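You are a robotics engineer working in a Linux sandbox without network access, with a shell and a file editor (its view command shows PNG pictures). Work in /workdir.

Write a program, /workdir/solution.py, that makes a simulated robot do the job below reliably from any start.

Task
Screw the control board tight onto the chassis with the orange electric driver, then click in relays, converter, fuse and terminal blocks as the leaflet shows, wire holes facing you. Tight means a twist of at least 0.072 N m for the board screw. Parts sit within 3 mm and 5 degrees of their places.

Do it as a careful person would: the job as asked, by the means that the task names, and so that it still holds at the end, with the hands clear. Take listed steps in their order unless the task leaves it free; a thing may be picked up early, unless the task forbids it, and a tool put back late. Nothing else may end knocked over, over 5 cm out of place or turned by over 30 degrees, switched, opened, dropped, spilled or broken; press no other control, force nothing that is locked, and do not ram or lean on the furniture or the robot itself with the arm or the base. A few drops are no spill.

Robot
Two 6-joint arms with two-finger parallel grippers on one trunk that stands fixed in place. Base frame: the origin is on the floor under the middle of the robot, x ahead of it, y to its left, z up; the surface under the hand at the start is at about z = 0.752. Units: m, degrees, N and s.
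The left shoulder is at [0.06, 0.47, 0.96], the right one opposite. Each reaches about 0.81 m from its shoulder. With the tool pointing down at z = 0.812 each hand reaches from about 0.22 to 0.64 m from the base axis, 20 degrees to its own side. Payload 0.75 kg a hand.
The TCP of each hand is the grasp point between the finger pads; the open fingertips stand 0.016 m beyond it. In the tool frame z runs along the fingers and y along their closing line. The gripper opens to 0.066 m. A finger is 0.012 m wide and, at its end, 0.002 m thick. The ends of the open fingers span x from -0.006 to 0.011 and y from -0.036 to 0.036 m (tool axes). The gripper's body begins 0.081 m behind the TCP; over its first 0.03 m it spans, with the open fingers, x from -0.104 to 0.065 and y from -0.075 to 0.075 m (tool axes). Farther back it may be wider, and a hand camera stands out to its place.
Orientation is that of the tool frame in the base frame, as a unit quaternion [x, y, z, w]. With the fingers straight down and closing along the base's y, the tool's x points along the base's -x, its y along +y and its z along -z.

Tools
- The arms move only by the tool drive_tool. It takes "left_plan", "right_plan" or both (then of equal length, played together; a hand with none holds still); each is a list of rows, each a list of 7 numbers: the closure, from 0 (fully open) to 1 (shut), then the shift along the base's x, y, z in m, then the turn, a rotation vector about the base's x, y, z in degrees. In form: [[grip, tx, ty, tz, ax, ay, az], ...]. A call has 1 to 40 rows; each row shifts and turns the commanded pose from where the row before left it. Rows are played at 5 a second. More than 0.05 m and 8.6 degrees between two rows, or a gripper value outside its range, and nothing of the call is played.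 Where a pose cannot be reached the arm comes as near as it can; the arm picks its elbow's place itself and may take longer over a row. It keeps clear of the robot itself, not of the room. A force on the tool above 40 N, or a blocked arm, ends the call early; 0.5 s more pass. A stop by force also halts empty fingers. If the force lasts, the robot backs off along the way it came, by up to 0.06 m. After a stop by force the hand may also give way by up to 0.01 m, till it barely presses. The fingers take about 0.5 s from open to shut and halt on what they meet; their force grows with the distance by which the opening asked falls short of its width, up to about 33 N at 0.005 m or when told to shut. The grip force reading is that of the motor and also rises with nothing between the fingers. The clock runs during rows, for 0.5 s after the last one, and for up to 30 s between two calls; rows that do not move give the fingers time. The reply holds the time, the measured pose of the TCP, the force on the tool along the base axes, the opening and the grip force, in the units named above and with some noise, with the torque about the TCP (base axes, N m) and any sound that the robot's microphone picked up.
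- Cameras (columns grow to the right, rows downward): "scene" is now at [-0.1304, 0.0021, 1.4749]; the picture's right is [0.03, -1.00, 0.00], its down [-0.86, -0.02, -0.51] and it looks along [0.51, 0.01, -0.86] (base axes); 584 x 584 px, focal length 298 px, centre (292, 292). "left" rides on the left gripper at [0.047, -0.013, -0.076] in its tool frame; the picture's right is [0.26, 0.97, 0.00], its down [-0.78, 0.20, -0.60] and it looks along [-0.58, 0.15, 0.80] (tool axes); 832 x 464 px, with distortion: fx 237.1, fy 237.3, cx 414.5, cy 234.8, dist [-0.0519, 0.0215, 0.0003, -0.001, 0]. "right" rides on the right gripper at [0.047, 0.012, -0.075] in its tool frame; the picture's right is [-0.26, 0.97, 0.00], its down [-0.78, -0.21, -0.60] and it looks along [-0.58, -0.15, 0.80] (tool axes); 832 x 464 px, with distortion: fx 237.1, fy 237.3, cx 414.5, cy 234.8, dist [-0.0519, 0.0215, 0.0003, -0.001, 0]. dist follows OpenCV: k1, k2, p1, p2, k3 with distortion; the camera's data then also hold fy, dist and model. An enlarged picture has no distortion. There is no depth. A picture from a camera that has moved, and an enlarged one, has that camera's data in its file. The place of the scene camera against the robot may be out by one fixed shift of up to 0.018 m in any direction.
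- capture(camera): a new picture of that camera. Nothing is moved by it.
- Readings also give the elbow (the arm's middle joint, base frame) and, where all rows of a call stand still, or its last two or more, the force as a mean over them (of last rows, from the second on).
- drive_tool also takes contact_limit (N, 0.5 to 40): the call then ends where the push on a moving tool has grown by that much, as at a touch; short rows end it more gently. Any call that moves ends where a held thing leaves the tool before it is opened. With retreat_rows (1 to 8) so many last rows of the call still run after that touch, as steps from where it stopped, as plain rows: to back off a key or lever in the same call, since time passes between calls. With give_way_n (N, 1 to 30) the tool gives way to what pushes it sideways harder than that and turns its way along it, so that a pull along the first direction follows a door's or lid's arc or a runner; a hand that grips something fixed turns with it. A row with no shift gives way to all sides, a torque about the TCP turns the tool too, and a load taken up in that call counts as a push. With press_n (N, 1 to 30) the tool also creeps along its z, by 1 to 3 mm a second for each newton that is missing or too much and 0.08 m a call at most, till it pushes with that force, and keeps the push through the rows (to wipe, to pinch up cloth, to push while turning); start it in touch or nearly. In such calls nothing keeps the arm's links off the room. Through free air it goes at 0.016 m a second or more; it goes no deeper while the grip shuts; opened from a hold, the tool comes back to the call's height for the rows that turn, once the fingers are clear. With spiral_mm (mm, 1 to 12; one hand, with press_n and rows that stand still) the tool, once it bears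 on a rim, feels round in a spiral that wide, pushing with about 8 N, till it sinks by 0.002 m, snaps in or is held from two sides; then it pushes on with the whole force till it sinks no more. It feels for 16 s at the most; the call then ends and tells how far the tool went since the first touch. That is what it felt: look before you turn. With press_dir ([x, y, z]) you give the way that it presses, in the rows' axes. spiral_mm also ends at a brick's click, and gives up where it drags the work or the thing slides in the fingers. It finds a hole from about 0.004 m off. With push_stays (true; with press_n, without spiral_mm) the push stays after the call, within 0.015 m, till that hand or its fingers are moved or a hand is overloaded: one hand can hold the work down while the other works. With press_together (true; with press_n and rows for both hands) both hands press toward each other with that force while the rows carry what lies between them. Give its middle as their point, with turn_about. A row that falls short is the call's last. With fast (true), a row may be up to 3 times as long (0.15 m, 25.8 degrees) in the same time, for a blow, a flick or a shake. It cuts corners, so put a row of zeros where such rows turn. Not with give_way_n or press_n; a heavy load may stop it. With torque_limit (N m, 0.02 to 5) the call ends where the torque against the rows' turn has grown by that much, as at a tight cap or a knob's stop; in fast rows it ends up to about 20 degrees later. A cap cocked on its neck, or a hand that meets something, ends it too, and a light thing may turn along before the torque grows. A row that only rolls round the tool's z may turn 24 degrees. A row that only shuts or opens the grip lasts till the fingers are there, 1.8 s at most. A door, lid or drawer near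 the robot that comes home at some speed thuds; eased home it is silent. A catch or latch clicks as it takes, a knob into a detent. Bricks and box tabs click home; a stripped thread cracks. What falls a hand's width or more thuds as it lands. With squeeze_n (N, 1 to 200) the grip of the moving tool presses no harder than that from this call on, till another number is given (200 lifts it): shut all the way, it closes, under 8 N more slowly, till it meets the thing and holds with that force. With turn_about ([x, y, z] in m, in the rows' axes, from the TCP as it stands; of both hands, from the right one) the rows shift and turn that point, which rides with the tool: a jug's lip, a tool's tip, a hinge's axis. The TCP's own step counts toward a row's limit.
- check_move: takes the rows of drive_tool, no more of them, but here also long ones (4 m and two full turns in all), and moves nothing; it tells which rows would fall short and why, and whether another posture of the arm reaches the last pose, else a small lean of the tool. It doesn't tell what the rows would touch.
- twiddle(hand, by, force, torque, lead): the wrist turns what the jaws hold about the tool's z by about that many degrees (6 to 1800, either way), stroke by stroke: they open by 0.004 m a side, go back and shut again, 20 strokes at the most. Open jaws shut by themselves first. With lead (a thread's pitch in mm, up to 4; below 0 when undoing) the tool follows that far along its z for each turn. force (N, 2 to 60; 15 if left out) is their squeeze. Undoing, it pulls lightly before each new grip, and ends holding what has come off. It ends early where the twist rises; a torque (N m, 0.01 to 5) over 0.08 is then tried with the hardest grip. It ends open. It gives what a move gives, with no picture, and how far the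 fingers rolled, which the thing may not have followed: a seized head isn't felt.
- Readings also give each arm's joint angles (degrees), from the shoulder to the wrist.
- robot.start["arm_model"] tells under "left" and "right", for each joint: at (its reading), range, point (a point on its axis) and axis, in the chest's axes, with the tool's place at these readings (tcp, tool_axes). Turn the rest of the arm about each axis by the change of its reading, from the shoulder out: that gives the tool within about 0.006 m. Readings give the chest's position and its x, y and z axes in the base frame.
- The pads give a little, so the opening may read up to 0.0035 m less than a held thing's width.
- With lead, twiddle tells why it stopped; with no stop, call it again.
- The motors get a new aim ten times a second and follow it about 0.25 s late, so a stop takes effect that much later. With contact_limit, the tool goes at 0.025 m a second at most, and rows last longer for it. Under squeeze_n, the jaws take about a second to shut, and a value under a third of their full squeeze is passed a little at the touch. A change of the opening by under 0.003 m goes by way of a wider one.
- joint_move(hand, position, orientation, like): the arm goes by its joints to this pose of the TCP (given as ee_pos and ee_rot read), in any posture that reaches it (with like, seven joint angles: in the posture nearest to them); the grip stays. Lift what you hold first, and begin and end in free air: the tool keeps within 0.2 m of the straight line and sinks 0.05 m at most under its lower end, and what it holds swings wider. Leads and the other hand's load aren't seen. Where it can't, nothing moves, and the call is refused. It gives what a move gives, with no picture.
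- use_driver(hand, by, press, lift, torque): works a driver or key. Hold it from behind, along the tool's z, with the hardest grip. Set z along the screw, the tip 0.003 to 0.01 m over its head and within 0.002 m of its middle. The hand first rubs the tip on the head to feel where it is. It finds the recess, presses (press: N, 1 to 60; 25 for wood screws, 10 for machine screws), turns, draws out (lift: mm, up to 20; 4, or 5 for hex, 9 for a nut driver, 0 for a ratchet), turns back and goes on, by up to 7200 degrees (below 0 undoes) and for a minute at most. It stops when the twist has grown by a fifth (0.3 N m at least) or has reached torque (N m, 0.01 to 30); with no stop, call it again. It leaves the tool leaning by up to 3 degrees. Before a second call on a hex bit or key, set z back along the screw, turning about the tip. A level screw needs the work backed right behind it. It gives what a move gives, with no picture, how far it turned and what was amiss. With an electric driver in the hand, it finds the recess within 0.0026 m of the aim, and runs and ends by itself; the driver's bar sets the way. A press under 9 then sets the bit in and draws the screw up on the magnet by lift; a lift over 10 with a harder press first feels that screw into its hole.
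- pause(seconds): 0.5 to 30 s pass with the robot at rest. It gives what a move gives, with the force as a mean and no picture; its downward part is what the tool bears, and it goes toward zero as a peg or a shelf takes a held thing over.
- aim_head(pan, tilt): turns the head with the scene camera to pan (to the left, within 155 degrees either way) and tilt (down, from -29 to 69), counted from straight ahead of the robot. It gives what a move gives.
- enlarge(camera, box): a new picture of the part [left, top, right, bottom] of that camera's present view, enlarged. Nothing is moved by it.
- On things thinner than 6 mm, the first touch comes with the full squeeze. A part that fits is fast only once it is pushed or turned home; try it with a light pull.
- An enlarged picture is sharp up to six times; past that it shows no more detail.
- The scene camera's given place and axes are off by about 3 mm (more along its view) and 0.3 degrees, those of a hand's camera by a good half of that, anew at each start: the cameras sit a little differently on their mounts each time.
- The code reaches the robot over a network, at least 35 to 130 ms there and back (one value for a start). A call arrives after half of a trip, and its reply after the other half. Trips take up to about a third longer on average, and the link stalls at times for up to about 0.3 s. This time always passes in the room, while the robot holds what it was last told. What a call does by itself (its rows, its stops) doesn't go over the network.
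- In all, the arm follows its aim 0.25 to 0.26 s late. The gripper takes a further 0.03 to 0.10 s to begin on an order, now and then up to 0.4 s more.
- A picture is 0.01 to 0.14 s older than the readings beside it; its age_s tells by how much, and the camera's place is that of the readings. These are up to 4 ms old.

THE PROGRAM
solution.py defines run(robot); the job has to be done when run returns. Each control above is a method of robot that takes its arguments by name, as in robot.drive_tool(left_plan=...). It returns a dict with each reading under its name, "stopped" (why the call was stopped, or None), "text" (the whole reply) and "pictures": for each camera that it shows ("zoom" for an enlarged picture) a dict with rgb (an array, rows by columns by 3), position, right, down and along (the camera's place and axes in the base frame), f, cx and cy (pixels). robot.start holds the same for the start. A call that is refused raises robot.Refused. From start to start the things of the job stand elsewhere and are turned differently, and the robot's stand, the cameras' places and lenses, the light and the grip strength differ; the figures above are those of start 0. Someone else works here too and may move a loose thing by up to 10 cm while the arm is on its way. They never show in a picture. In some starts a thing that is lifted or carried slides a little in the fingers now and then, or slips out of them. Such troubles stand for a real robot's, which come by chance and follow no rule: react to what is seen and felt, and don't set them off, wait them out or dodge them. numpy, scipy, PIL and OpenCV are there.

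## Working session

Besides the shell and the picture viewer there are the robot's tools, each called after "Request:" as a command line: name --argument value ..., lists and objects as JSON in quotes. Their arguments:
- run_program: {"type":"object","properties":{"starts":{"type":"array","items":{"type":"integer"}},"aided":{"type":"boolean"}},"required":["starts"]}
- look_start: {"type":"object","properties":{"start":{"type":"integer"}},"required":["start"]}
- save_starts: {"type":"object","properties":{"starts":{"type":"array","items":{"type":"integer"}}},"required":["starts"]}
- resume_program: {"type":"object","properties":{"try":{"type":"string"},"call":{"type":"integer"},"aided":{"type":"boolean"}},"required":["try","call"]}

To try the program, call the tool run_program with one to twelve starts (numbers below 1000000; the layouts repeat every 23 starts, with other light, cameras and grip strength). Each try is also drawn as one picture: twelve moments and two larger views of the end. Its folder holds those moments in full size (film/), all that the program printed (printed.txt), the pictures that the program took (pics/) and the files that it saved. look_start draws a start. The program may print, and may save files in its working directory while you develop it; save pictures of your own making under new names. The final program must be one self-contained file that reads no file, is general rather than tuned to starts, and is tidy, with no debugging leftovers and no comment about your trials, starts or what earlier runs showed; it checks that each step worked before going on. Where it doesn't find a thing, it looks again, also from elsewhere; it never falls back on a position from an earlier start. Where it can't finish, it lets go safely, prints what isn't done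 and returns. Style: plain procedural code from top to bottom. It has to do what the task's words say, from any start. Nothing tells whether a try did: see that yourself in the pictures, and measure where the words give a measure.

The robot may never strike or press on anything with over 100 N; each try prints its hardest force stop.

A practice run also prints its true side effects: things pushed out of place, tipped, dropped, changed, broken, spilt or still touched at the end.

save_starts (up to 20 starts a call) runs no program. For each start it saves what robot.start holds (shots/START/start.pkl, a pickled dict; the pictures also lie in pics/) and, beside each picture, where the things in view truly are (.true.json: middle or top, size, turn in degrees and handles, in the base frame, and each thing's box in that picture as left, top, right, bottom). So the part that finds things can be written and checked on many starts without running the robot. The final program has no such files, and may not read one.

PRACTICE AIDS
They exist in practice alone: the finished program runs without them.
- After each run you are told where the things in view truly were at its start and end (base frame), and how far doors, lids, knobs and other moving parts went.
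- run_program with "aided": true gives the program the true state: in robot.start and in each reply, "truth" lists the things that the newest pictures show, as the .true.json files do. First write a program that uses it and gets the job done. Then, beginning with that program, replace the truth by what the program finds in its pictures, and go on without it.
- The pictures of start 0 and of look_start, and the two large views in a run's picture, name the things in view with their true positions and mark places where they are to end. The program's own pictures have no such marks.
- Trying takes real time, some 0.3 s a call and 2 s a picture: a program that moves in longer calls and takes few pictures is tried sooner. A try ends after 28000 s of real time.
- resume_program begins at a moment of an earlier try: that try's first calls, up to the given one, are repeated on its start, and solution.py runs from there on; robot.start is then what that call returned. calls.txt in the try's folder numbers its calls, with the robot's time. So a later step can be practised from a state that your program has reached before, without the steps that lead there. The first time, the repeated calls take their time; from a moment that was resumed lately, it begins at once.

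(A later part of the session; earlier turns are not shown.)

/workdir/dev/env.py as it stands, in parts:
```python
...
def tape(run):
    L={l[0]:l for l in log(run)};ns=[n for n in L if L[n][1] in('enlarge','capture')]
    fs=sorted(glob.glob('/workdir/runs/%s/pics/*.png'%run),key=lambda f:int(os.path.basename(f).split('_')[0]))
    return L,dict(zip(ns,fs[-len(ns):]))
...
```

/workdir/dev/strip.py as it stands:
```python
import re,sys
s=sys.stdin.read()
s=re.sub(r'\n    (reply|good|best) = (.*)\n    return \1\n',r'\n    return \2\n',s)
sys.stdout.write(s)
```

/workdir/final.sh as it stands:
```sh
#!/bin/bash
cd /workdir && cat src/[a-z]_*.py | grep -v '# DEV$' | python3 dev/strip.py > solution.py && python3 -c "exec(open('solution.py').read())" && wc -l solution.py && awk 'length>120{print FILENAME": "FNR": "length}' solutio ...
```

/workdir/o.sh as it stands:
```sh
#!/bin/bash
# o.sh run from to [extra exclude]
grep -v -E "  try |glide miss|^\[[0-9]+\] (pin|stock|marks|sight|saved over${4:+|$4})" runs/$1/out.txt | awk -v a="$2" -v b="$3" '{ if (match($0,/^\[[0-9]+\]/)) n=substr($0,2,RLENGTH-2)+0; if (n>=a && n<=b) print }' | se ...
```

```bash
cd /workdir && ./o.sh 047_start253 354 466 | cut -c1-130; sed -n '669p;675p' runs/047_start253/out.txt | cut -c1-900; python3 - <<'E'
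exec(open('/workdir/dev/env.py').read())
L=tape('047_start253')[0]
for n in range(446,460):
    r=L[n][3]
    print(n,L[n][1],list(L[n][2])[:1],r.get('t'),r.get('right_joint angles'),r.get('right_ee_pos'),r.get('right_contact_force'),r.get('left_ee_pos'),r.get('stopped'))
E
```

```text
[354] saved step12 t=465 cpu=73
[354] STEP 12 tighten the screw at (63, 100)
[361] load 355 0.894 [-1.12 0.35 -1.72 -0.58 -0.07 -0.23] tip [-1.3 1.15 -1.54]
[366] load 360 0.882 [0.03 0.04 0.22 -0.26 0.06 -0.19] tip [0.18 0.17 0.06]
[368] tip 252 0.834 [0.47 -0.65 0.89]
[370] push 3 [2.18 1.27 0.47 0.26 -0.43 0.56] [2.3 3.1 6.7]
[371] push 7 [0.14 -0.44 0.85 -0.06 -0.03 -0.29] [0.2 0.4 3.1]
[371] drive 6.53 [0.27, -0.19, -0.01]
[372] push 7 [1.9 1.55 -0.92 0.28 -0.38 0.45] [0.9 1.4 5.3]
[372] drive 5.32 [0.23, -0.19, 0.03]
[373] push 7 [0.24 -0.46 0.99 -0.13 0.04 -0.31] [-0.7 -1. 5. ]
[373] drive 6.01 [0.39, -0.3, 0.02]
[374] push 7 [-1.08 -0.58 -1.14 0.05 0.04 0.52] [0.6 1.9 2.2]
[374] drive 4.57 [0.32, -0.38, 0.04]
[375] push 7 [1.59 3.25 -0.02 0.28 -0.5 -0.26] [-1.5 -2. 0.4]
[375] drive 4.25 [0.24, -0.13, -0.01]
[376] push 7 [-5.05 -2.71 -3.19 -0.16 0.72 -0.21] [2.8 4.6 -0.4]
[376] drive 0.747 [0.48, -0.24, 0.03]
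[377] push 7 [5.17 -4.88 -8.17 -1.03 -0.52 0.55] [-0.5 -1.1 -3. ]
[377] drive -7.71 [0.05, -0.25, 0.0]
[378] push 7 [3.54 -9.11 -8.37 -0.95 -0.12 0.16] [4.9 3.1 -2.3]
[380] sticks 8.52 [1.8 2.2 -9.2]
[383] load 372 0.886 [-0.48 0.62 -0.93 1.57 -6.2 0.45] tip [-15.85 -2.21 13.26]
[387] ring 1.5 -0.481 True
[387] ring 0 0 False
[389] tip 107 0.347 [-1.32 1.4 -0.28]
[391] settle miss [4.97 -5.24 -3.07 -0.8 0. -0.26] [1.6 0.1 -9.4]
[392] settle miss [4.62 -4.73 -3.59 -0.78 -0.16 -0.16] [7.1 3.6 -7.8]
[393] settle miss [4.24 -3.68 -2.87 -0.52 -0.22 0.16] [6.5 2. -7.7]
[394] push 3 [4.25 -7.62 -7.2 -0.86 -0.23 0.04] [5.8 5.6 -6.9]
[395] push 7 [1.94 -7.27 -7.72 -0.63 0.25 -0.21] [2.3 -0.5 -2.8]
[395] drive -9.71 [0.14, -0.64, -0.04]
[396] push 7 [2.17 -2.28 -6.35 -0.23 -0.08 -0.08] [2.8 0.9 6.7]
[400] load 293 0.636 [0.32 0.08 1.4 0.65 -5.76 0.38] tip [-15.12 -0.89 12.98]
[404] ring 1.22 -0.864 True
[404] ring 1.27 -1.25 True
[404] ring 0 0 False
[406] tip 253 0.793 [-0.58 -2.1 1.63]
[408] settle miss [-2.97 1.49 2.82 0.24 -0.08 -0.1 ] [-0.5 -0.5 -2.8]
[409] settle miss [0.58 -0.44 1.97 0.15 0.17 0.32] [-4.5 -4.4 -4.4]
[410] settle miss [0.23 1.23 2.33 0.38 -0.01 -0.17] [2.2 2.1 -3.3]
[411] push 3 [2.46 0.4 -0.02 -0.01 -0.42 0.08] [3.6 4.7 -0.7]
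[412] push 7 [1.16 -1.11 2.34 0.12 -0.01 -0.05] [-1.2 -2.1 -3. ]
[412] drive 7.53 [0.22, -0.4, -0.02]
[413] push 7 [3.22 1.42 -4.02 -0.16 -0.43 -0.1 ] [-2.8 -3.1 -0.4]
[413] drive 3.23 [0.33, -0.4, -0.01]
[414] push 7 [2.82 1.03 0.04 0.31 -0.22 -0.06] [5.2 5.2 0.2]
[414] drive 2.97 [0.31, -0.5, -0.01]
[415] push 7 [2.6 -0.28 0.39 0.05 -0.4 -0.16] [5.9 6.2 3. ]
[415] drive 3.08 [0.06, -0.16, 0.02]
[416] push 7 [1.54 -1.17 0.3 -0.15 -0.3 0.71] [4.3 3. 11.6]
[416] drive 3.09 [-0.25, -0.06, -0.01]
[417] push 7 [3.08 0.53 -0.64 0.02 -0.48 0.03] [0.9 1.2 4.9]
[417] drive 2.17 [0.14, -0.24, 0.0]
[418] push 7 [-0.47 -2.93 0.98 -0.12 0.37 0.04] [-2. -2.9 -3.5]
[418] drive 2.84 [0.13, -0.16, 0.0]
[419] push 7 [4.26 -1.91 0.9 0.04 -0.52 -0.02] [-1.3 -2.3 6.5]
[419] drive 3.45 [-0.27, 0.21, 0.03]
[420] push 7 [-5.59 1.81 -5.02 -0.07 0.86 0.01] [-0.6 -2.1 1.6]
[424] load 430 0.89 [0.3 3.38 -3.08 0.2 0.83 -0.23] tip [2.62 2.37 -4.68]
[428] ring 1.15 -1.53 True
[428] ring 1.52 -0.297 True
[428] ring 0 0 False
[430] tip 283 0.871 [-0.23 -0.56 0.3 ]
[432] push 3 [-0.24 3.76 0.04 0.5 -0.23 0.34] [-4.4 -4.9 1.1]
[433] push 7 [0.75 0.34 -1.6 0.07 -0.02 -0.04] [-1.4 0.1 1.7]
[433] drive 3.64 [0.18, -0.22, -0.01]
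[434] push 7 [1.57 0.84 0.24 0.18 -0.4 0.1 ] [1.3 1.2 -1.7]
[434] drive 3.59 [0.35, -0.38, 0.02]
[435] push 7 [1.56 0.96 0.03 0.32 0.04 -0.12] [0.7 0.1 3.1]
[435] drive 3.31 [0.13, -0.14, 0.0]
[436] push 7 [1.56 0.9 0.28 0.28 -0.47 -0.05] [2. 2.2 0.4]
[436] drive 3.3 [0.35, -0.39, -0.01]
[437] push 7 [1.2 0.34 -0.06 0.24 -0.11 0. ] [2.4 0.7 9.5]
[437] drive 2.94 [-0.46, 0.25, 0.01]
[438] push 7 [1.4 0.45 0.2 -0.08 -0.37 -0.17] [1.9 1.5 3.4]
[438] drive 2.86 [0.2, -0.12, 0.0]
[439] push 7 [0.58 2.82 2.14 0.53 -0.37 -0.05] [4.5 5.4 3.8]
[439] drive 4.7 [-0.03, -0.15, 0.02]
[440] push 7 [0.16 2.83 -0.07 0.35 -0.11 0.02] [-0.1 0.4 6.2]
[444] load 404 0.871 [0.62 1.12 -0.63 -0.06 -0. -0.04] tip [0.62 1.19 -0.62]
[448] ring 0.781 -1.19 True
[448] ring 1.67 -1.45 True
[448] ring 0 0 False
While trying to tighten the screw at (63, 100): the screw doesn't get tight
[448] saved trouble t=576 cpu=84
[449] meeting 1.13 [0.28 0. 0.81] 15 [0. 0. 0.11] [-0.03 -1. -0.08]
 # 451 drive_tool {'stopped': 'stopped in row 27 (right hand): the arm was blocked; the commanded pose is now the measured one', '
[451] out of step right [50.63 51.17 47.55 7.79 28.43 -11.06] [52.97 27.87 66.03 21.03 46.35 -38.74]
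While trying to tighten the screw at (63, 100): the right arm was stopped on its way
[452] saved trouble t=590 cpu=84
[453] meeting 1.13 [0.28 0. 0.81] 15 [0. 0. 0.11] [-0.03 -1. -0.08]
 # 455 drive_tool {'stopped': 'stopped in row 20 (right hand): the arm was blocked; the commanded pose is now the measured one', '
[455] out of step right [50.66 50.69 64.46 -12.88 -13.99 10.2 ] [54.44 15.71 80.67 30.24 60.12 -58.72]
While trying to tighten the screw at (63, 100): the right arm was stopped on its way
[456] saved trouble t=600 cpu=85
[456] meeting 1.13 [0.28 0. 0.81] 15 [0. 0. 0.11] [-0.03 -1. -0.08]
[460] load 224 0.809 [0.01 0.06 1.07 -0.02 0.17 0.2 ] tip [0.48 0.52 0.75]
[464] offered 98 0.76 [-0.38 0.38 -0.76 0. -0.34 0.04]
[464] bar [1.13 0.08 1.08 -0.72]
   # 451 drive_tool {'stopped': 'stopped in row 27 (right hand): the arm was blocked; the commanded pose is now the measured one', 'stopped in row 27 (right hand)': 'the arm was blocked; the commanded pose is now the measured one'}
   # 455 drive_tool {'stopped': 'stopped in row 20 (right hand): the arm was blocked; the commanded pose is now the measured one', 'stopped in row 20 (right hand)': 'the arm was blocked; the commanded pose is now the measured one'}
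446 enlarge ['camera'] None None None None None None
447 enlarge ['camera'] None None None None None None
448 enlarge ['camera'] None None None None None None
449 drive_tool ['right_plan'] 578.2 [49.9, 52.0, 0.0, 21.9, 0.7, 72.1, 0.3] [0.4916, 0.0467, 1.0151] [-3.4, -3.5, -3.9] [0.3846, 0.141, 0.8743] None
450 drive_tool ['left_plan'] 582.9 [49.9, 52.2, 0.0, 21.7, 0.7, 72.2, 0.3] [0.4916, 0.047, 1.015] [-4.5, -4.3, -3.9] [0.2612, 0.6089, 1.0869] None
451 drive_tool ['right_plan'] 589.0 [50.6, 51.2, 0.0, 47.5, 7.8, 28.4, -11.1] [0.5112, 0.1003, 0.9361] [-2.6, -2.9, -2.1] [0.2613, 0.6092, 1.0881] stopped in row 27 (right hand): the arm was blocked; the commanded pose is now the measured one
452 pause ['seconds'] 590.0 [50.6, 51.2, 0.0, 47.6, 7.8, 28.0, -11.1] [0.5117, 0.1007, 0.937] [0.1, 0.5, -2.3] [0.2614, 0.6093, 1.0882] None
453 drive_tool ['right_plan'] 592.9 [50.6, 51.2, 0.0, 44.9, 6.4, 32.0, -9.4] [0.5123, 0.0992, 0.9472] [3.0, 3.0, -5.2] [0.2614, 0.6093, 1.0883] None
454 joint_move ['hand'] 594.1 [50.6, 51.2, 0.0, 44.7, 6.3, 32.2, -9.4] [0.5123, 0.0994, 0.9492] [-0.9, -1.2, -3.5] [0.2614, 0.6093, 1.0884] None
455 drive_tool ['right_plan'] 598.6 [50.6, 50.8, 0.0, 64.4, -12.9, -13.9, 10.2] [0.5188, 0.1067, 0.9363] [0.6, 1.2, -2.3] [0.2615, 0.6094, 1.0885] stopped in row 20 (right hand): the arm was blocked; the commanded pose is now the measured one
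456 pause ['seconds'] 599.7 [50.7, 50.8, 0.0, 64.4, -12.9, -13.9, 10.2] [0.5187, 0.1067, 0.9359] [1.1, 0.7, -1.8] [0.2615, 0.6094, 1.0885] None
457 joint_move ['hand'] 600.9 [50.7, 50.8, 0.0, 64.4, -12.4, -13.7, 9.6] [0.5194, 0.106, 0.935] [-1.2, -1.6, -3.7] [0.2615, 0.6094, 1.0886] None
458 drive_tool ['right_plan'] 608.6 [54.5, 18.1, 0.0, 82.1, 31.1, 61.8, -61.1] [0.2832, -0.0009, 1.0088] [0.3, -1.2, -2.8] [0.2615, 0.6095, 1.0886] None
459 enlarge ['camera'] None None None None None None
```

```bash
cd /workdir && ./final.sh && python3 dev/lint.py; cp solution.py dev/cand_048.py; grep -n "DEV\|note(\|sketch\|open(\|truth" solution.py
```

```text
2719 solution.py
unused fn run
['chest position', 'point', 'terminal tray', 'relay tray', 'down', 'along', 'position', 'cx', 'cy', 'text', 'ij', 'snap', 'pop', 'place', 'left']
```

Request:
run_program --starts '[256,257,258,259,260,261,262,309,264,265,266,267]'

```text
start 256: the program ran to its end; ended at 939 s after 696 calls; force stops 0; side effects: none; picture: runs/048_start256/film.png
truly, at the start (base frame, m): control board middle [0.393, 0.322, 0.775], turned -92.0 degrees; board screw middle [0.29, 0.099, 0.75], turned -83.0 degrees; board screw middle [0.395, -0.486, 0.75], turned -31.0 degrees; board screw middle [0.304, -0.357, 0.75], turned -3.0 degrees; board screw middle [0.391, -0.434, 0.75], turned -54.0 degrees; blue relay middle [0.604, 0.318, 0.761], turned 101.0 degrees; yellow relay middle [0.626, 0.09, 0.757], turned -141.0 degrees; yellow relay middle [0.457, 0.462, 0.757], turned 89.0 degrees; blue relay middle [0.549, 0.365, 0.761], turned 28.0 degrees; white converter middle [0.698, 0.191, 0.749], turned 34.0 degrees; red fuse carrier middle [0.592, 0.515, 0.753], turned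 -117.0 degrees; grey terminal block middle [0.328, -0.05, 0.751], turned 106.0 degrees; green terminal block middle [0.548, -0.383, 0.751], turned -69.0 degrees; orange terminal block middle [0.508, -0.179, 0.751], turned -85.0 degrees; control chassis middle [0.48, 0.0, 0.765], turned -90.0 degrees; electric cross screwdriver middle [0.624, -0.288, 0.899], turned -90.0 degrees
truly, at the end (base frame, m): control board middle [0.479, 0.0, 0.785], turned -90.0 degrees; board screw middle [0.543, 0.1, 0.766], turned -169.0 degrees; board screw middle [0.417, 0.1, 0.766], turned -119.0 degrees; board screw middle [0.417, -0.1, 0.766], turned -105.0 degrees; board screw middle [0.543, -0.1, 0.766], turned -94.0 degrees; blue relay middle [0.527, -0.056, 0.792], turned -90.0 degrees; yellow relay middle [0.527, -0.019, 0.792], turned -91.0 degrees; yellow relay middle [0.527, 0.019, 0.792], turned -90.0 degrees; blue relay middle [0.527, 0.056, 0.792], turned -90.0 degrees; white converter middle [0.477, 0.058, 0.784], turned -90.0 degrees; red fuse carrier middle [0.477, -0.055, 0.788], turned -89.0 degrees; grey terminal block middle [0.422, -0.006, 0.786], turned -90.0 degrees; green terminal block middle [0.422, 0.048, 0.786], turned -91.0 degrees; orange terminal block middle [0.422, -0.052, 0.786], turned -90.0 degrees
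truly, parts that move: way bar (green end pushed in: it drives in; red: o slides from -5 (shut) to 5 (open) mm: 5 at the start, 5 to 5 on the way, 5 at the end; electric cross screwdriver shaft turns from 0 (shut) to 360 (open) degrees: -0 at the start, -17626.5 to -0 on the way, -17626.5 at the end
The screw at (-63, -100) is tight: it twists back with 0.31 N m.
The screw at (63, -100) is tight: it twists back with 0.35 N m.
The screw at (-63, 100) is tight: it twists back with 0.26 N m.
The screw at (63, 100) is tight: it twists back with 0.23 N m.
The control unit is put together.

start 257: the program ran to its end; ended at 966 s after 714 calls; force stops 0; side effects: none; picture: runs/048_start257/film.png
truly, at the start (base frame, m): control board middle [0.348, 0.289, 0.775], turned -86.0 degrees; board screw middle [0.575, -0.228, 0.75], turned -52.0 degrees; board screw middle [0.418, -0.474, 0.754], turned 157.0 degrees; board screw middle [0.369, -0.25, 0.75], turned 88.0 degrees; board screw middle [0.565, -0.146, 0.75], turned -111.0 degrees; blue relay middle [0.633, -0.008, 0.757], turned -93.0 degrees; yellow relay middle [0.278, 0.001, 0.757], turned 96.0 degrees; yellow relay middle [0.563, 0.228, 0.761], turned 74.0 degrees; blue relay middle [0.287, 0.124, 0.757], turned -35.0 degrees; white converter middle [0.646, 0.23, 0.749], turned -21.0 degrees; red fuse carrier middle [0.514, 0.288, 0.757], turned 160.0 degrees; grey terminal block middle [0.389, -0.519, 0.751], turned -77.0 degrees; green terminal block middle [0.294, -0.188, 0.751], turned -7.0 degrees; orange terminal block middle [0.476, -0.52, 0.751], turned -64.0 degrees; control chassis middle [0.43, -0.05, 0.765], turned -90.0 degrees; relay tray middle [0.526, 0.292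, 0.744], turned -84.0 degrees
truly, at the end (base frame, m): control board middle [0.43, -0.05, 0.785], turned -90.0 degrees; board screw middle [0.367, -0.15, 0.766], turned -127.0 degrees; blue relay middle [0.478, -0.106, 0.792], turned -91.0 degrees; yellow relay middle [0.477, -0.031, 0.792], turned -90.0 degrees; yellow relay middle [0.478, -0.069, 0.793], turned -90.0 degrees; blue relay middle [0.478, 0.006, 0.792], turned -90.0 degrees; white converter middle [0.428, 0.008, 0.784], turned -90.0 degrees; red fuse carrier middle [0.428, -0.105, 0.787], turned -90.0 degrees; grey terminal block middle [0.373, -0.056, 0.786], turned -90.0 degrees; green terminal block middle [0.373, -0.002, 0.786], turned -90.0 degrees; orange terminal block middle [0.373, -0.102, 0.786], turned -90.0 degrees; cross screwdriver middle [0.575, -0.424, 0.841], turned -90.0 degrees; terminal tray middle [0.415, -0.37, 0.744], turned -90.0 degrees; electric cross screwdriver middle [0.573, -0.335, 0.899], turned -91.0 degrees
truly, parts that move: way bar (green end pushed in: it drives in; red: o slides from -5 (shut) to 5 (open) mm: 5 at the start, 5 to 5 on the way, 5 at the end; electric cross screwdriver shaft turns from 0 (shut) to 360 (open) degrees: -0 at the start, -15860.3 to 0.1 on the way, -15860.3 at the end
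The screw at (-63, -100) is tight: it twists back with 0.22 N m.
The screw at (63, -100) is tight: it twists back with 0.38 N m.
The screw at (-63, 100) is tight: it twists back with 0.18 N m.
The screw at (63, 100) is tight: it twists back with 0.29 N m.
While trying to click in the yellow relay at (48.3, -19): the yellow relay isn't where it was seen
The control unit is put together.

start 258: the program ran to its end; ended at 942 s after 705 calls; force stops 0; side effects: none; picture: runs/048_start258/film.png
truly, at the start (base frame, m): control board middle [0.36, 0.333, 0.775], turned -87.0 degrees; board screw middle [0.367, -0.456, 0.75], turned 124.0 degrees; board screw middle [0.6, -0.132, 0.75], turned -168.0 degrees; board screw middle [0.396, -0.454, 0.75], turned -92.0 degrees; blue relay middle [0.572, 0.202, 0.761], turned 165.0 degrees; yellow relay middle [0.46, 0.496, 0.757], turned 134.0 degrees; yellow relay middle [0.582, 0.496, 0.757], turned 13.0 degrees; blue relay middle [0.723, 0.404, 0.757], turned 91.0 degrees; white converter middle [0.568, 0.346, 0.753], turned -18.0 degrees; red fuse carrier middle [0.648, 0.059, 0.753], turned 172.0 degrees; grey terminal block middle [0.356, -0.171, 0.751], turned -51.0 degrees; green terminal block middle [0.344, -0.082, 0.751], turned -25.0 degrees; orange terminal block middle [0.563, -0.39, 0.751], turned 140.0 degrees; control chassis middle [0.48, 0.0, 0.765], turned -90.0 degrees; relay tray middle [0.573, 0.313, 0.744], turned -93.0 degrees; electric cross screwdriver middle [0.624, -0.287, 0.899], turned -90.0 degrees
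truly, at the end (base frame, m): control board middle [0.479, 0.001, 0.785], turned -90.0 degrees; blue relay middle [0.527, 0.057, 0.792], turned -90.0 degrees; yellow relay middle [0.527, 0.02, 0.792], turned -90.0 degrees; yellow relay middle [0.527, -0.018, 0.792], turned -90.0 degrees; blue relay middle [0.527, -0.055, 0.792], turned -90.0 degrees; white converter middle [0.477, 0.059, 0.784], turned -90.0 degrees; red fuse carrier middle [0.477, -0.054, 0.787], turned -90.0 degrees; grey terminal block middle [0.422, -0.005, 0.786], turned -90.0 degrees; green terminal block middle [0.422, 0.049, 0.786], turned -90.0 degrees; orange terminal block middle [0.422, -0.051, 0.786], turned -90.0 degrees; board rest middle [0.36, 0.333, 0.75], turned -87.0 degrees
truly, parts that move: way bar (green end pushed in: it drives in; red: o slides from -5 (shut) to 5 (open) mm: 5 at the start, 5 to 5 on the way, 5 at the end; electric cross screwdriver shaft turns from 0 (shut) to 360 (open) degrees: -0 at the start, -10358.1 to -0 on the way, -10358 at the end
The screw at (-63, -100) is tight: it twists back with 0.34 N m.
The screw at (63, -100) is tight: it twists back with 0.31 N m.
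The screw at (-63, 100) is tight: it twists back with 0.27 N m.
The screw at (63, 100) is tight: it twists back with 0.48 N m.
The control unit is put together.

start 259: the program ran to its end; ended at 977 s after 694 calls; force stops 0; side effects: none; picture: runs/048_start259/film.png
truly, at the start (base frame, m): control board middle [0.465, 0.232, 0.775], turned -97.0 degrees; board screw middle [0.364, -0.508, 0.75], turned 18.0 degrees; board screw middle [0.405, -0.221, 0.75], turned 98.0 degrees; board screw middle [0.359, -0.195, 0.75], turned -163.0 degrees; board screw middle [0.394, -0.13, 0.75], turned 165.0 degrees; blue relay middle [0.658, 0.322, 0.761], turned -52.0 degrees; yellow relay middle [0.382, -0.035, 0.757], turned 12.0 degrees; yellow relay middle [0.653, 0.243, 0.761], turned -70.0 degrees; blue relay middle [0.609, 0.379, 0.761], turned 96.0 degrees; white converter middle [0.509, 0.414, 0.749], turned 178.0 degrees; red fuse carrier middle [0.673, 0.171, 0.757], turned -134.0 degrees; grey terminal block middle [0.546, -0.56, 0.751], turned 161.0 degrees; green terminal block middle [0.434, -0.425, 0.751], turned 116.0 degrees; orange terminal block middle [0.451, -0.245, 0.751], turned -78.0 degrees; control chassis middle [0.53, -0.05, 0.765], turned -90.0 degrees; terminal tray middle [0.515, -0.37, 0.744], turned -90.0 degrees
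truly, at the end (base frame, m): control board middle [0.529, -0.05, 0.785], turned -90.0 degrees; board screw middle [0.467, -0.15, 0.766], turned -41.0 degrees; board screw middle [0.467, 0.05, 0.766], turned 83.0 degrees; board screw middle [0.593, 0.05, 0.766], turned 66.0 degrees; blue relay middle [0.577, 0.006, 0.793], turned -90.0 degrees; yellow relay middle [0.577, -0.031, 0.792], turned -90.0 degrees; yellow relay middle [0.577, -0.069, 0.792], turned -91.0 degrees; blue relay middle [0.577, -0.107, 0.792], turned -91.0 degrees; white converter middle [0.527, 0.008, 0.784], turned -90.0 degrees; red fuse carrier middle [0.527, -0.105, 0.787], turned -90.0 degrees; grey terminal block middle [0.472, -0.056, 0.786], turned -90.0 degrees; green terminal block middle [0.472, -0.002, 0.786], turned -90.0 degrees; orange terminal block middle [0.472, -0.102, 0.786], turned -90.0 degrees
truly, parts that move: way bar (green end pushed in: it drives in; red: o slides from -5 (shut) to 5 (open) mm: 5 at the start, 5 to 5 on the way, 5 at the end; electric cross screwdriver shaft turns from 0 (shut) to 360 (open) degrees: -0 at the start, -12134 to -0 on the way, -12134 at the end
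The screw at (-63, -100) is tight: it twists back with 0.28 N m.
The screw at (63, -100) is tight: it twists back with 0.62 N m.
The screw at (-63, 100) is tight: it twists back with 0.37 N m.
The screw at (63, 100) is tight: it twists back with 0.34 N m.
The control unit is put together.

start 260: the program ran to its end; ended at 932 s after 676 calls; force stops 0; side effects: none; picture: runs/048_start260/film.png
truly, at the start (base frame, m): control board middle [0.37, 0.365, 0.775], turned -91.0 degrees; board screw middle [0.292, -0.338, 0.75], turned -167.0 degrees; board screw middle [0.312, -0.064, 0.75], turned -177.0 degrees; board screw middle [0.293, -0.375, 0.75], turned 112.0 degrees; blue relay middle [0.578, 0.097, 0.757], turned -113.0 degrees; yellow relay middle [0.299, 0.214, 0.757], turned -103.0 degrees; yellow relay middle [0.505, 0.281, 0.761], turned 41.0 degrees; blue relay middle [0.471, 0.571, 0.757], turned 168.0 degrees; white converter middle [0.637, 0.368, 0.749], turned 5.0 degrees; red fuse carrier middle [0.56, 0.393, 0.757], turned -129.0 degrees; grey terminal block middle [0.395, -0.407, 0.751], turned -89.0 degrees; green terminal block middle [0.513, -0.133, 0.751], turned -19.0 degrees; orange terminal block middle [0.416, -0.152, 0.755], turned 76.0 degrees; control chassis middle [0.43, 0.05, 0.765], turned -90.0 degrees; relay tray middle [0.531, 0.367, 0.744], turned -90.0 degrees; electric cross screwdriver middle [0.574, -0.237, 0.899], turned -90.0 degrees
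truly, at the end (base frame, m): control board middle [0.429, 0.05, 0.785], turned -90.0 degrees; board screw middle [0.367, -0.05, 0.766], turned 27.0 degrees; blue relay middle [0.477, 0.106, 0.792], turned -90.0 degrees; yellow relay middle [0.477, 0.031, 0.792], turned -91.0 degrees; yellow relay middle [0.477, 0.068, 0.792], turned -90.0 degrees; blue relay middle [0.477, -0.006, 0.792], turned -90.0 degrees; white converter middle [0.427, 0.108, 0.784], turned -90.0 degrees; red fuse carrier middle [0.427, -0.005, 0.787], turned -90.0 degrees; grey terminal block middle [0.372, 0.044, 0.786], turned -89.0 degrees; green terminal block middle [0.372, 0.098, 0.786], turned -90.0 degrees; orange terminal block middle [0.372, -0.002, 0.786], turned -90.0 degrees; board rest middle [0.37, 0.365, 0.75], turned -91.0 degrees
truly, parts that move: way bar (green end pushed in: it drives in; red: o slides from -5 (shut) to 5 (open) mm: 5 at the start, 5 to 5 on the way, 5 at the end; electric cross screwdriver shaft turns from 0 (shut) to 360 (open) degrees: -0 at the start, -13377.7 to -0 on the way, -13377.7 at the end
The screw at (-63, -100) is tight: it twists back with 1.16 N m.
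The screw at (63, -100) is tight: it twists back with 0.4 N m.
The screw at (-63, 100) is tight: it twists back with 0.18 N m.
The screw at (63, 100) is tight: it twists back with 0.39 N m.
The control unit is put together.

start 261: the program ran to its end; ended at 934 s after 725 calls; force stops 0; side effects: none; picture: runs/048_start261/film.png
truly, at the start (base frame, m): control board middle [0.365, 0.26, 0.775], turned -90.0 degrees; board screw middle [0.443, -0.427, 0.754], turned 15.0 degrees; board screw middle [0.352, 0.121, 0.75], turned 135.0 degrees; board screw middle [0.263, -0.06, 0.75], turned 75.0 degrees; board screw middle [0.272, -0.03, 0.75], turned -134.0 degrees; blue relay middle [0.565, -0.104, 0.757], turned -49.0 degrees; yellow relay middle [0.652, 0.226, 0.757], turned 92.0 degrees; yellow relay middle [0.563, 0.195, 0.761], turned 151.0 degrees; blue relay middle [0.587, -0.028, 0.757], turned 87.0 degrees; white converter middle [0.469, 0.432, 0.749], turned -18.0 degrees; red fuse carrier middle [0.42, 0.12, 0.753], turned 139.0 degrees; grey terminal block middle [0.507, -0.393, 0.751], turned -46.0 degrees; green terminal block middle [0.463, -0.318, 0.751], turned 179.0 degrees; orange terminal block middle [0.433, -0.56, 0.751], turned 27.0 degrees; control chassis middle [0.43, -0.05, 0.765], turned -90.0 degrees; electric cross screwdriver middle [0.574, -0.337, 0.899], turned -90.0 degrees
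truly, at the end (base frame, m): control board middle [0.43, -0.05, 0.785], turned -90.0 degrees; board screw middle [0.493, -0.15, 0.766], turned -16.0 degrees; board screw middle [0.367, -0.15, 0.766], turned -29.0 degrees; board screw middle [0.493, 0.05, 0.766], turned 43.0 degrees; board screw middle [0.367, 0.05, 0.766], turned 135.0 degrees; blue relay middle [0.477, 0.006, 0.792], turned -89.0 degrees; yellow relay middle [0.478, -0.069, 0.792], turned -90.0 degrees; yellow relay middle [0.478, -0.031, 0.792], turned -90.0 degrees; blue relay middle [0.478, -0.106, 0.792], turned 90.0 degrees; white converter middle [0.427, 0.008, 0.784], turned -89.0 degrees; red fuse carrier middle [0.428, -0.105, 0.787], turned -89.0 degrees; grey terminal block middle [0.373, -0.057, 0.786], turned -89.0 degrees; green terminal block middle [0.372, -0.003, 0.786], turned -90.0 degrees; orange terminal block middle [0.373, -0.103, 0.786], turned -90.0 degrees; cross screwdriver middle [0.575, -0.424, 0.841], turned -90.0 degrees; terminal tray middle [0.408, -0.382, 0.744], turned -83.0 degrees
truly, parts that move: way bar (green end pushed in: it drives in; red: o slides from -5 (shut) to 5 (open) mm: 5 at the start, 5 to 5 on the way, 5 at the end; electric cross screwdriver shaft turns from 0 (shut) to 360 (open) degrees: -0 at the start, -10177.7 to -0 on the way, -10177.7 at the end
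The screw at (-63, -100) is tight: it twists back with 0.27 N m.
The screw at (63, -100) is tight: it twists back with 0.26 N m.
The screw at (-63, 100) is tight: it twists back with 0.26 N m.
The screw at (63, 100) is tight: it twists back with 0.29 N m.
While trying to click in the blue relay at (48.3, -56.3): the blue relay has left the right hand
The control unit is put together.

start 262: the program ran to its end; ended at 958 s after 697 calls; force stops 0; side effects: none; picture: runs/048_start262/film.png
truly, at the start (base frame, m): control board middle [0.415, 0.41, 0.775], turned -90.0 degrees; board screw middle [0.347, 0.252, 0.75], turned 98.0 degrees; board screw middle [0.391, -0.235, 0.75], turned -157.0 degrees; board screw middle [0.362, -0.013, 0.75], turned -87.0 degrees; blue relay middle [0.625, 0.188, 0.757], turned -25.0 degrees; yellow relay middle [0.298, 0.35, 0.757], turned -61.0 degrees; yellow relay middle [0.427, 0.27, 0.757], turned 101.0 degrees; blue relay middle [0.577, 0.507, 0.761], turned 149.0 degrees; white converter middle [0.654, 0.387, 0.753], turned 139.0 degrees; red fuse carrier middle [0.473, 0.554, 0.753], turned -61.0 degrees; grey terminal block middle [0.339, -0.255, 0.751], turned -162.0 degrees; green terminal block middle [0.363, -0.315, 0.751], turned -142.0 degrees; orange terminal block middle [0.39, -0.404, 0.751], turned 27.0 degrees; control chassis middle [0.48, 0.1, 0.765], turned -90.0 degrees; terminal tray middle [0.465, -0.22, 0.744], turned -90.0 degrees; electric cross screwdriver middle [0.624, -0.187, 0.899], turned -90.0 degrees
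truly, at the end (base frame, m): control board middle [0.48, 0.1, 0.785], turned -90.0 degrees; board screw middle [0.542, 0.2, 0.766], turned 69.0 degrees; board screw middle [0.416, 0.2, 0.766], turned 142.0 degrees; blue relay middle [0.528, 0.156, 0.792], turned -90.0 degrees; yellow relay middle [0.528, 0.081, 0.792], turned -90.0 degrees; yellow relay middle [0.528, 0.119, 0.792], turned -90.0 degrees; blue relay middle [0.528, 0.044, 0.792], turned -90.0 degrees; white converter middle [0.478, 0.158, 0.784], turned -89.0 degrees; red fuse carrier middle [0.478, 0.045, 0.787], turned -90.0 degrees; grey terminal block middle [0.423, 0.093, 0.786], turned -90.0 degrees; green terminal block middle [0.423, 0.147, 0.786], turned -90.0 degrees; orange terminal block middle [0.423, 0.047, 0.786], turned -90.0 degrees; board rest middle [0.415, 0.41, 0.75], turned -90.0 degrees
truly, parts that move: way bar (green end pushed in: it drives in; red: o slides from -5 (shut) to 5 (open) mm: 5 at the start, 5 to 5 on the way, 5 at the end; electric cross screwdriver shaft turns from 0 (shut) to 360 (open) degrees: -0 at the start, -17267.4 to -0 on the way, -17266.6 at the end
The screw at (-63, -100) is tight: it twists back with 0.24 N m.
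The screw at (63, -100) is tight: it twists back with 0.38 N m.
The screw at (-63, 100) is tight: it twists back with 0.39 N m.
The screw at (63, 100) is tight: it twists back with 0.18 N m.
The control unit is put together.

start 309: the program ran to its end; ended at 915 s after 708 calls; force stops 0; side effects: none; picture: runs/048_start309/film.png
truly, at the start (base frame, m): control board middle [0.403, 0.302, 0.775], turned -94.0 degrees; board screw middle [0.417, -0.168, 0.75], turned -152.0 degrees; board screw middle [0.404, -0.309, 0.743], turned -96.0 degrees; board screw middle [0.338, -0.112, 0.75], turned -47.0 degrees; blue relay middle [0.497, 0.522, 0.757], turned -152.0 degrees; yellow relay middle [0.633, 0.262, 0.761], turned -1.0 degrees; yellow relay middle [0.553, 0.304, 0.761], turned -13.0 degrees; blue relay middle [0.616, 0.382, 0.761], turned -122.0 degrees; white converter middle [0.728, 0.34, 0.749], turned -47.0 degrees; red fuse carrier middle [0.441, 0.484, 0.753], turned -135.0 degrees; grey terminal block middle [0.391, -0.299, 0.751], turned -156.0 degrees; green terminal block middle [0.579, -0.174, 0.751], turned 159.0 degrees; orange terminal block middle [0.548, -0.262, 0.751], turned -28.0 degrees; control chassis middle [0.48, 0.0, 0.765], turned -90.0 degrees; electric cross screwdriver middle [0.624, -0.287, 0.899], turned -90.0 degrees; relay tray middle [0.585, 0.32, 0.744], turned -90.0 degrees
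truly, at the end (base frame, m): control board middle [0.48, 0.001, 0.785], turned -90.0 degrees; board screw middle [0.417, 0.101, 0.766], turned 73.0 degrees; board screw middle [0.417, -0.099, 0.766], turned -129.0 degrees; board screw middle [0.543, 0.101, 0.766], turned -138.0 degrees; blue relay middle [0.527, -0.055, 0.793], turned -90.0 degrees; yellow relay middle [0.528, 0.02, 0.792], turned -91.0 degrees; yellow relay middle [0.528, -0.018, 0.792], turned -90.0 degrees; blue relay middle [0.528, 0.057, 0.792], turned -90.0 degrees; white converter middle [0.478, 0.059, 0.784], turned -90.0 degrees; red fuse carrier middle [0.477, -0.054, 0.787], turned -90.0 degrees; grey terminal block middle [0.423, -0.005, 0.786], turned -90.0 degrees; green terminal block middle [0.423, 0.049, 0.786], turned -90.0 degrees; orange terminal block middle [0.423, -0.051, 0.786], turned -90.0 degrees
truly, parts that move: electric cross screwdriver shaft turns from 0 (shut) to 360 (open) degrees: -0 at the start, -11190.4 to -0 on the way, -11190.4 at the end; way bar (green end pushed in: it drives in; red: o slides from -5 (shut) to 5 (open) mm: 5 at the start, 5 to 5 on the way, 5 at the end
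The screw at (-63, -100) is tight: it twists back with 0.23 N m.
The screw at (63, -100) is tight: it twists back with 0.39 N m.
The screw at (-63, 100) is tight: it twists back with 0.41 N m.
The screw at (63, 100) is tight: it twists back with 0.45 N m.
The control unit is put together.

start 264: the program ran to its end; ended at 580 s after 449 calls; force stops 0; side effects: none; picture: runs/048_start264/film.png
truly, at the start (base frame, m): control board middle [0.384, 0.392, 0.775], turned -93.0 degrees; board screw middle [0.624, 0.02, 0.75], turned -70.0 degrees; board screw middle [0.43, -0.079, 0.75], turned 51.0 degrees; board screw middle [0.339, -0.335, 0.75], turned -23.0 degrees; board screw middle [0.597, -0.001, 0.75], turned -52.0 degrees; blue relay middle [0.732, 0.499, 0.757], turned 124.0 degrees; yellow relay middle [0.565, 0.426, 0.761], turned 53.0 degrees; yellow relay middle [0.558, 0.509, 0.761], turned 5.0 degrees; blue relay middle [0.566, 0.56, 0.761], turned 159.0 degrees; white converter middle [0.632, 0.105, 0.749], turned -67.0 degrees; red fuse carrier middle [0.672, 0.436, 0.753], turned -132.0 degrees; grey terminal block middle [0.341, 0.027, 0.751], turned -31.0 degrees; green terminal block middle [0.542, -0.235, 0.751], turned -127.0 degrees; orange terminal block middle [0.615, -0.107, 0.751], turned -174.0 degrees; control chassis middle [0.48, 0.1, 0.765], turned -90.0 degrees; electric cross screwdriver middle [0.624, -0.187, 0.899], turned -90.0 degrees
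truly, at the end (base frame, m): control board middle [0.48, 0.1, 0.785], turned -90.0 degrees; board screw middle [0.543, 0.2, 0.77], turned 50.0 degrees; blue relay middle [0.732, 0.499, 0.757], turned 124.0 degrees; yellow relay middle [0.565, 0.426, 0.761], turned 53.0 degrees; yellow relay middle [0.558, 0.509, 0.761], turned 5.0 degrees; blue relay middle [0.566, 0.56, 0.761], turned 159.0 degrees; white converter middle [0.632, 0.105, 0.749], turned -67.0 degrees; red fuse carrier middle [0.672, 0.436, 0.753], turned -132.0 degrees; grey terminal block middle [0.341, 0.027, 0.751], turned -31.0 degrees; green terminal block middle [0.542, -0.235, 0.751], turned -127.0 degrees; board rest middle [0.384, 0.392, 0.75], turned -93.0 degrees
truly, parts that move: way bar (green end pushed in: it drives in; red: o slides from -5 (shut) to 5 (open) mm: 5 at the start, 5 to 5 on the way, 5 at the end; electric cross screwdriver shaft turns from 0 (shut) to 360 (open) degrees: -0 at the start, -16571.8 to -0 on the way, -16571.8 at the end
The screw at (-63, -100) is tight: it twists back with 0.36 N m.
While trying to tighten the screw at (63, -100): the screw doesn't get tight
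While trying to tighten the screw at (63, -100): the hands can't meet at the driver
While trying to tighten the screw at (63, -100): the hands can't meet at the driver
While trying to tighten the screw at (63, -100): the hands can't meet at the driver
While trying to tighten the screw at (63, -100): the hands can't meet at the driver
While trying to tighten the screw at (63, -100): the hands can't meet at the driver
While clearing the right hand: the hands can't meet at the driver
While clearing the right hand: the hands can't meet at the driver
Not done: tighten the screw at (63, -100); tighten the screw at (-63, 100); tighten the screw at (63, 100); put the driver back; click in the blue relay at (48.3, 56.3); click in the yellow relay at (48.3, 19); click in the yellow relay at (48.3, -19); click in the blue relay at (48.3, -56.3); click in the converter at (-1.8, 58.1); click in the fuse at (-1.8, -55.3); click in the green terminal block at (-57, 48); click in the grey terminal block at (-57, -6); click in the orange terminal block at (-57, -52.2)

start 265: the program ran to its end; ended at 851 s after 662 calls; force stops 0; side effects: none; picture: runs/048_start265/film.png
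truly, at the start (base frame, m): control board middle [0.324, 0.156, 0.775], turned -90.0 degrees; board screw middle [0.449, -0.457, 0.754], turned -175.0 degrees; board screw middle [0.263, -0.307, 0.75], turned 47.0 degrees; board screw middle [0.303, -0.331, 0.75], turned -49.0 degrees; board screw middle [0.351, -0.407, 0.75], turned 173.0 degrees; blue relay middle [0.66, 0.176, 0.757], turned 56.0 degrees; yellow relay middle [0.592, -0.132, 0.757], turned -14.0 degrees; yellow relay middle [0.585, -0.017, 0.757], turned -170.0 degrees; blue relay middle [0.68, 0.254, 0.757], turned 161.0 degrees; white converter middle [0.388, 0.305, 0.749], turned 127.0 degrees; red fuse carrier middle [0.571, -0.087, 0.753], turned -159.0 degrees; grey terminal block middle [0.292, -0.547, 0.751], turned -149.0 degrees; green terminal block middle [0.563, -0.233, 0.751], turned 109.0 degrees; orange terminal block middle [0.38, -0.327, 0.751], turned 24.0 degrees; control chassis middle [0.43, -0.15, 0.765], turned -90.0 degrees; relay tray middle [0.535, 0.17, 0.744], turned -90.0 degrees
truly, at the end (base frame, m): control board middle [0.43, -0.15, 0.785], turned -90.0 degrees; board screw middle [0.493, -0.05, 0.766], turned 55.0 degrees; board screw middle [0.367, -0.25, 0.766], turned -65.0 degrees; blue relay middle [0.478, -0.094, 0.792], turned -90.0 degrees; yellow relay middle [0.478, -0.131, 0.792], turned -90.0 degrees; yellow relay middle [0.478, -0.169, 0.792], turned -91.0 degrees; blue relay middle [0.478, -0.206, 0.792], turned -90.0 degrees; white converter middle [0.428, -0.092, 0.784], turned -90.0 degrees; red fuse carrier middle [0.428, -0.205, 0.788], turned -90.0 degrees; grey terminal block middle [0.373, -0.156, 0.786], turned -90.0 degrees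; green terminal block middle [0.373, -0.102, 0.786], turned -90.0 degrees; orange terminal block middle [0.373, -0.202, 0.786], turned -89.0 degrees; cross screwdriver middle [0.575, -0.524, 0.841], turned -90.0 degrees; electric cross screwdriver middle [0.573, -0.435, 0.899], turned -91.0 degrees; terminal tray middle [0.446, -0.44, 0.744], turned -78.0 degrees; way bar (green end pushed in: it drives in; red: o middle [0.569, -0.436, 0.848], slid to 0.005 (shut -0.005, open 0.005)
truly, parts that move: way bar (green end pushed in: it drives in; red: o slides from -5 (shut) to 5 (open) mm: 5 at the start, 5 to 5 on the way, 5 at the end; electric cross screwdriver shaft turns from 0 (shut) to 360 (open) degrees: -0 at the start, -10638.9 to -0 on the way, -10638.9 at the end
The screw at (-63, -100) is tight: it twists back with 0.37 N m.
The screw at (63, -100) is tight: it twists back with 0.23 N m.
The screw at (-63, 100) is tight: it twists back with 0.28 N m.
The screw at (63, 100) is tight: it twists back with 0.2 N m.
The control unit is put together.

start 266: the program ran to its end; ended at 1038 s after 775 calls; force stops 0; side effects: none; picture: runs/048_start266/film.png
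truly, at the start (base frame, m): control board middle [0.366, 0.451, 0.775], turned -89.0 degrees; board screw middle [0.508, -0.283, 0.75], turned -148.0 degrees; board screw middle [0.403, -0.325, 0.754], turned -98.0 degrees; board screw middle [0.26, -0.236, 0.75], turned -155.0 degrees; board screw middle [0.316, -0.058, 0.75], turned 85.0 degrees; blue relay middle [0.556, 0.61, 0.757], turned 140.0 degrees; yellow relay middle [0.554, 0.454, 0.761], turned 160.0 degrees; yellow relay middle [0.567, 0.401, 0.761], turned 172.0 degrees; blue relay middle [0.485, 0.59, 0.757], turned 26.0 degrees; white converter middle [0.552, 0.338, 0.753], turned 99.0 degrees; red fuse carrier middle [0.658, 0.455, 0.753], turned 102.0 degrees; grey terminal block middle [0.321, -0.272, 0.751], turned -141.0 degrees; green terminal block middle [0.493, -0.183, 0.751], turned -129.0 degrees; orange terminal block middle [0.487, -0.355, 0.751], turned 156.0 degrees; control chassis middle [0.43, 0.1, 0.765], turned -90.0 degrees; electric cross screwdriver middle [0.574, -0.188, 0.899], turned -90.0 degrees
truly, at the end (base frame, m): control board middle [0.43, 0.099, 0.785], turned -90.0 degrees; board screw middle [0.367, 0.0, 0.766], turned 121.0 degrees; blue relay middle [0.478, 0.043, 0.792], turned -90.0 degrees; yellow relay middle [0.478, 0.08, 0.792], turned -90.0 degrees; yellow relay middle [0.478, 0.119, 0.792], turned -90.0 degrees; blue relay middle [0.478, 0.156, 0.792], turned -90.0 degrees; white converter middle [0.428, 0.157, 0.784], turned -90.0 degrees; red fuse carrier middle [0.428, 0.044, 0.787], turned -90.0 degrees; grey terminal block middle [0.373, 0.093, 0.786], turned -90.0 degrees; green terminal block middle [0.373, 0.147, 0.786], turned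 -90.0 degrees; orange terminal block middle [0.373, 0.047, 0.786], turned -90.0 degrees; board rest middle [0.366, 0.451, 0.75], turned -89.0 degrees
truly, parts that move: way bar (green end pushed in: it drives in; red: o slides from -5 (shut) to 5 (open) mm: 5 at the start, 5 to 5 on the way, 5 at the end; electric cross screwdriver shaft turns from 0 (shut) to 360 (open) degrees: -0 at the start, -12806.1 to -0 on the way, -12806.1 at the end
While trying to set a screw at (-63, 100): the screw doesn't sit well in the hand
The screw at (-63, -100) is tight: it twists back with 0.33 N m.
The screw at (63, -100) is tight: it twists back with 0.32 N m.
The screw at (-63, 100) is tight: it twists back with 0.22 N m.
The screw at (63, 100) is tight: it twists back with 0.24 N m.
The control unit is put together.

start 267: the program ran to its end; ended at 915 s after 672 calls; force stops 0; side effects: none; picture: runs/048_start267/film.png
truly, at the start (base frame, m): control board middle [0.341, 0.277, 0.775], turned -91.0 degrees; board screw middle [0.263, -0.146, 0.75], turned 38.0 degrees; board screw middle [0.397, -0.524, 0.75], turned 39.0 degrees; board screw middle [0.533, -0.21, 0.75], turned -176.0 degrees; board screw middle [0.419, -0.33, 0.754], turned 74.0 degrees; blue relay middle [0.625, 0.145, 0.757], turned 41.0 degrees; yellow relay middle [0.573, -0.057, 0.757], turned -77.0 degrees; yellow relay middle [0.745, 0.287, 0.757], turned 156.0 degrees; blue relay middle [0.554, 0.29, 0.761], turned 126.0 degrees; white converter middle [0.469, 0.456, 0.749], turned -46.0 degrees; red fuse carrier middle [0.462, 0.122, 0.753], turned 77.0 degrees; grey terminal block middle [0.36, -0.37, 0.751], turned 0.0 degrees; green terminal block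 middle [0.572, -0.168, 0.751], turned -68.0 degrees; orange terminal block middle [0.345, -0.222, 0.751], turned -115.0 degrees; control chassis middle [0.43, -0.05, 0.765], turned -90.0 degrees; relay tray middle [0.52, 0.272, 0.744], turned -90.0 degrees
truly, at the end (base frame, m): control board middle [0.43, -0.051, 0.785], turned -90.0 degrees; board screw middle [0.367, 0.05, 0.766], turned 65.0 degrees; blue relay middle [0.478, -0.107, 0.792], turned -90.0 degrees; yellow relay middle [0.477, -0.032, 0.792], turned -91.0 degrees; yellow relay middle [0.478, -0.069, 0.792], turned -90.0 degrees; blue relay middle [0.478, 0.006, 0.792], turned -90.0 degrees; white converter middle [0.428, 0.007, 0.784], turned -90.0 degrees; red fuse carrier middle [0.428, -0.106, 0.787], turned -90.0 degrees; grey terminal block middle [0.373, -0.057, 0.786], turned -89.0 degrees; green terminal block middle [0.373, -0.003, 0.786], turned -90.0 degrees; orange terminal block middle [0.373, -0.103, 0.786], turned -90.0 degrees; cross screwdriver middle [0.575, -0.424, 0.841], turned -90.0 degrees
truly, parts that move: way bar (green end pushed in: it drives in; red: o slides from -5 (shut) to 5 (open) mm: 5 at the start, 5 to 5 on the way, 5 at the end; electric cross screwdriver shaft turns from 0 (shut) to 360 (open) degrees: -0 at the start, -14486.5 to -0 on the way, -14486.5 at the end
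The screw at (-63, -100) is tight: it twists back with 0.46 N m.
The screw at (63, -100) is tight: it twists back with 0.31 N m.
The screw at (-63, 100) is tight: it twists back with 0.19 N m.
The screw at (63, 100) is tight: it twists back with 0.18 N m.
The control unit is put together.
```

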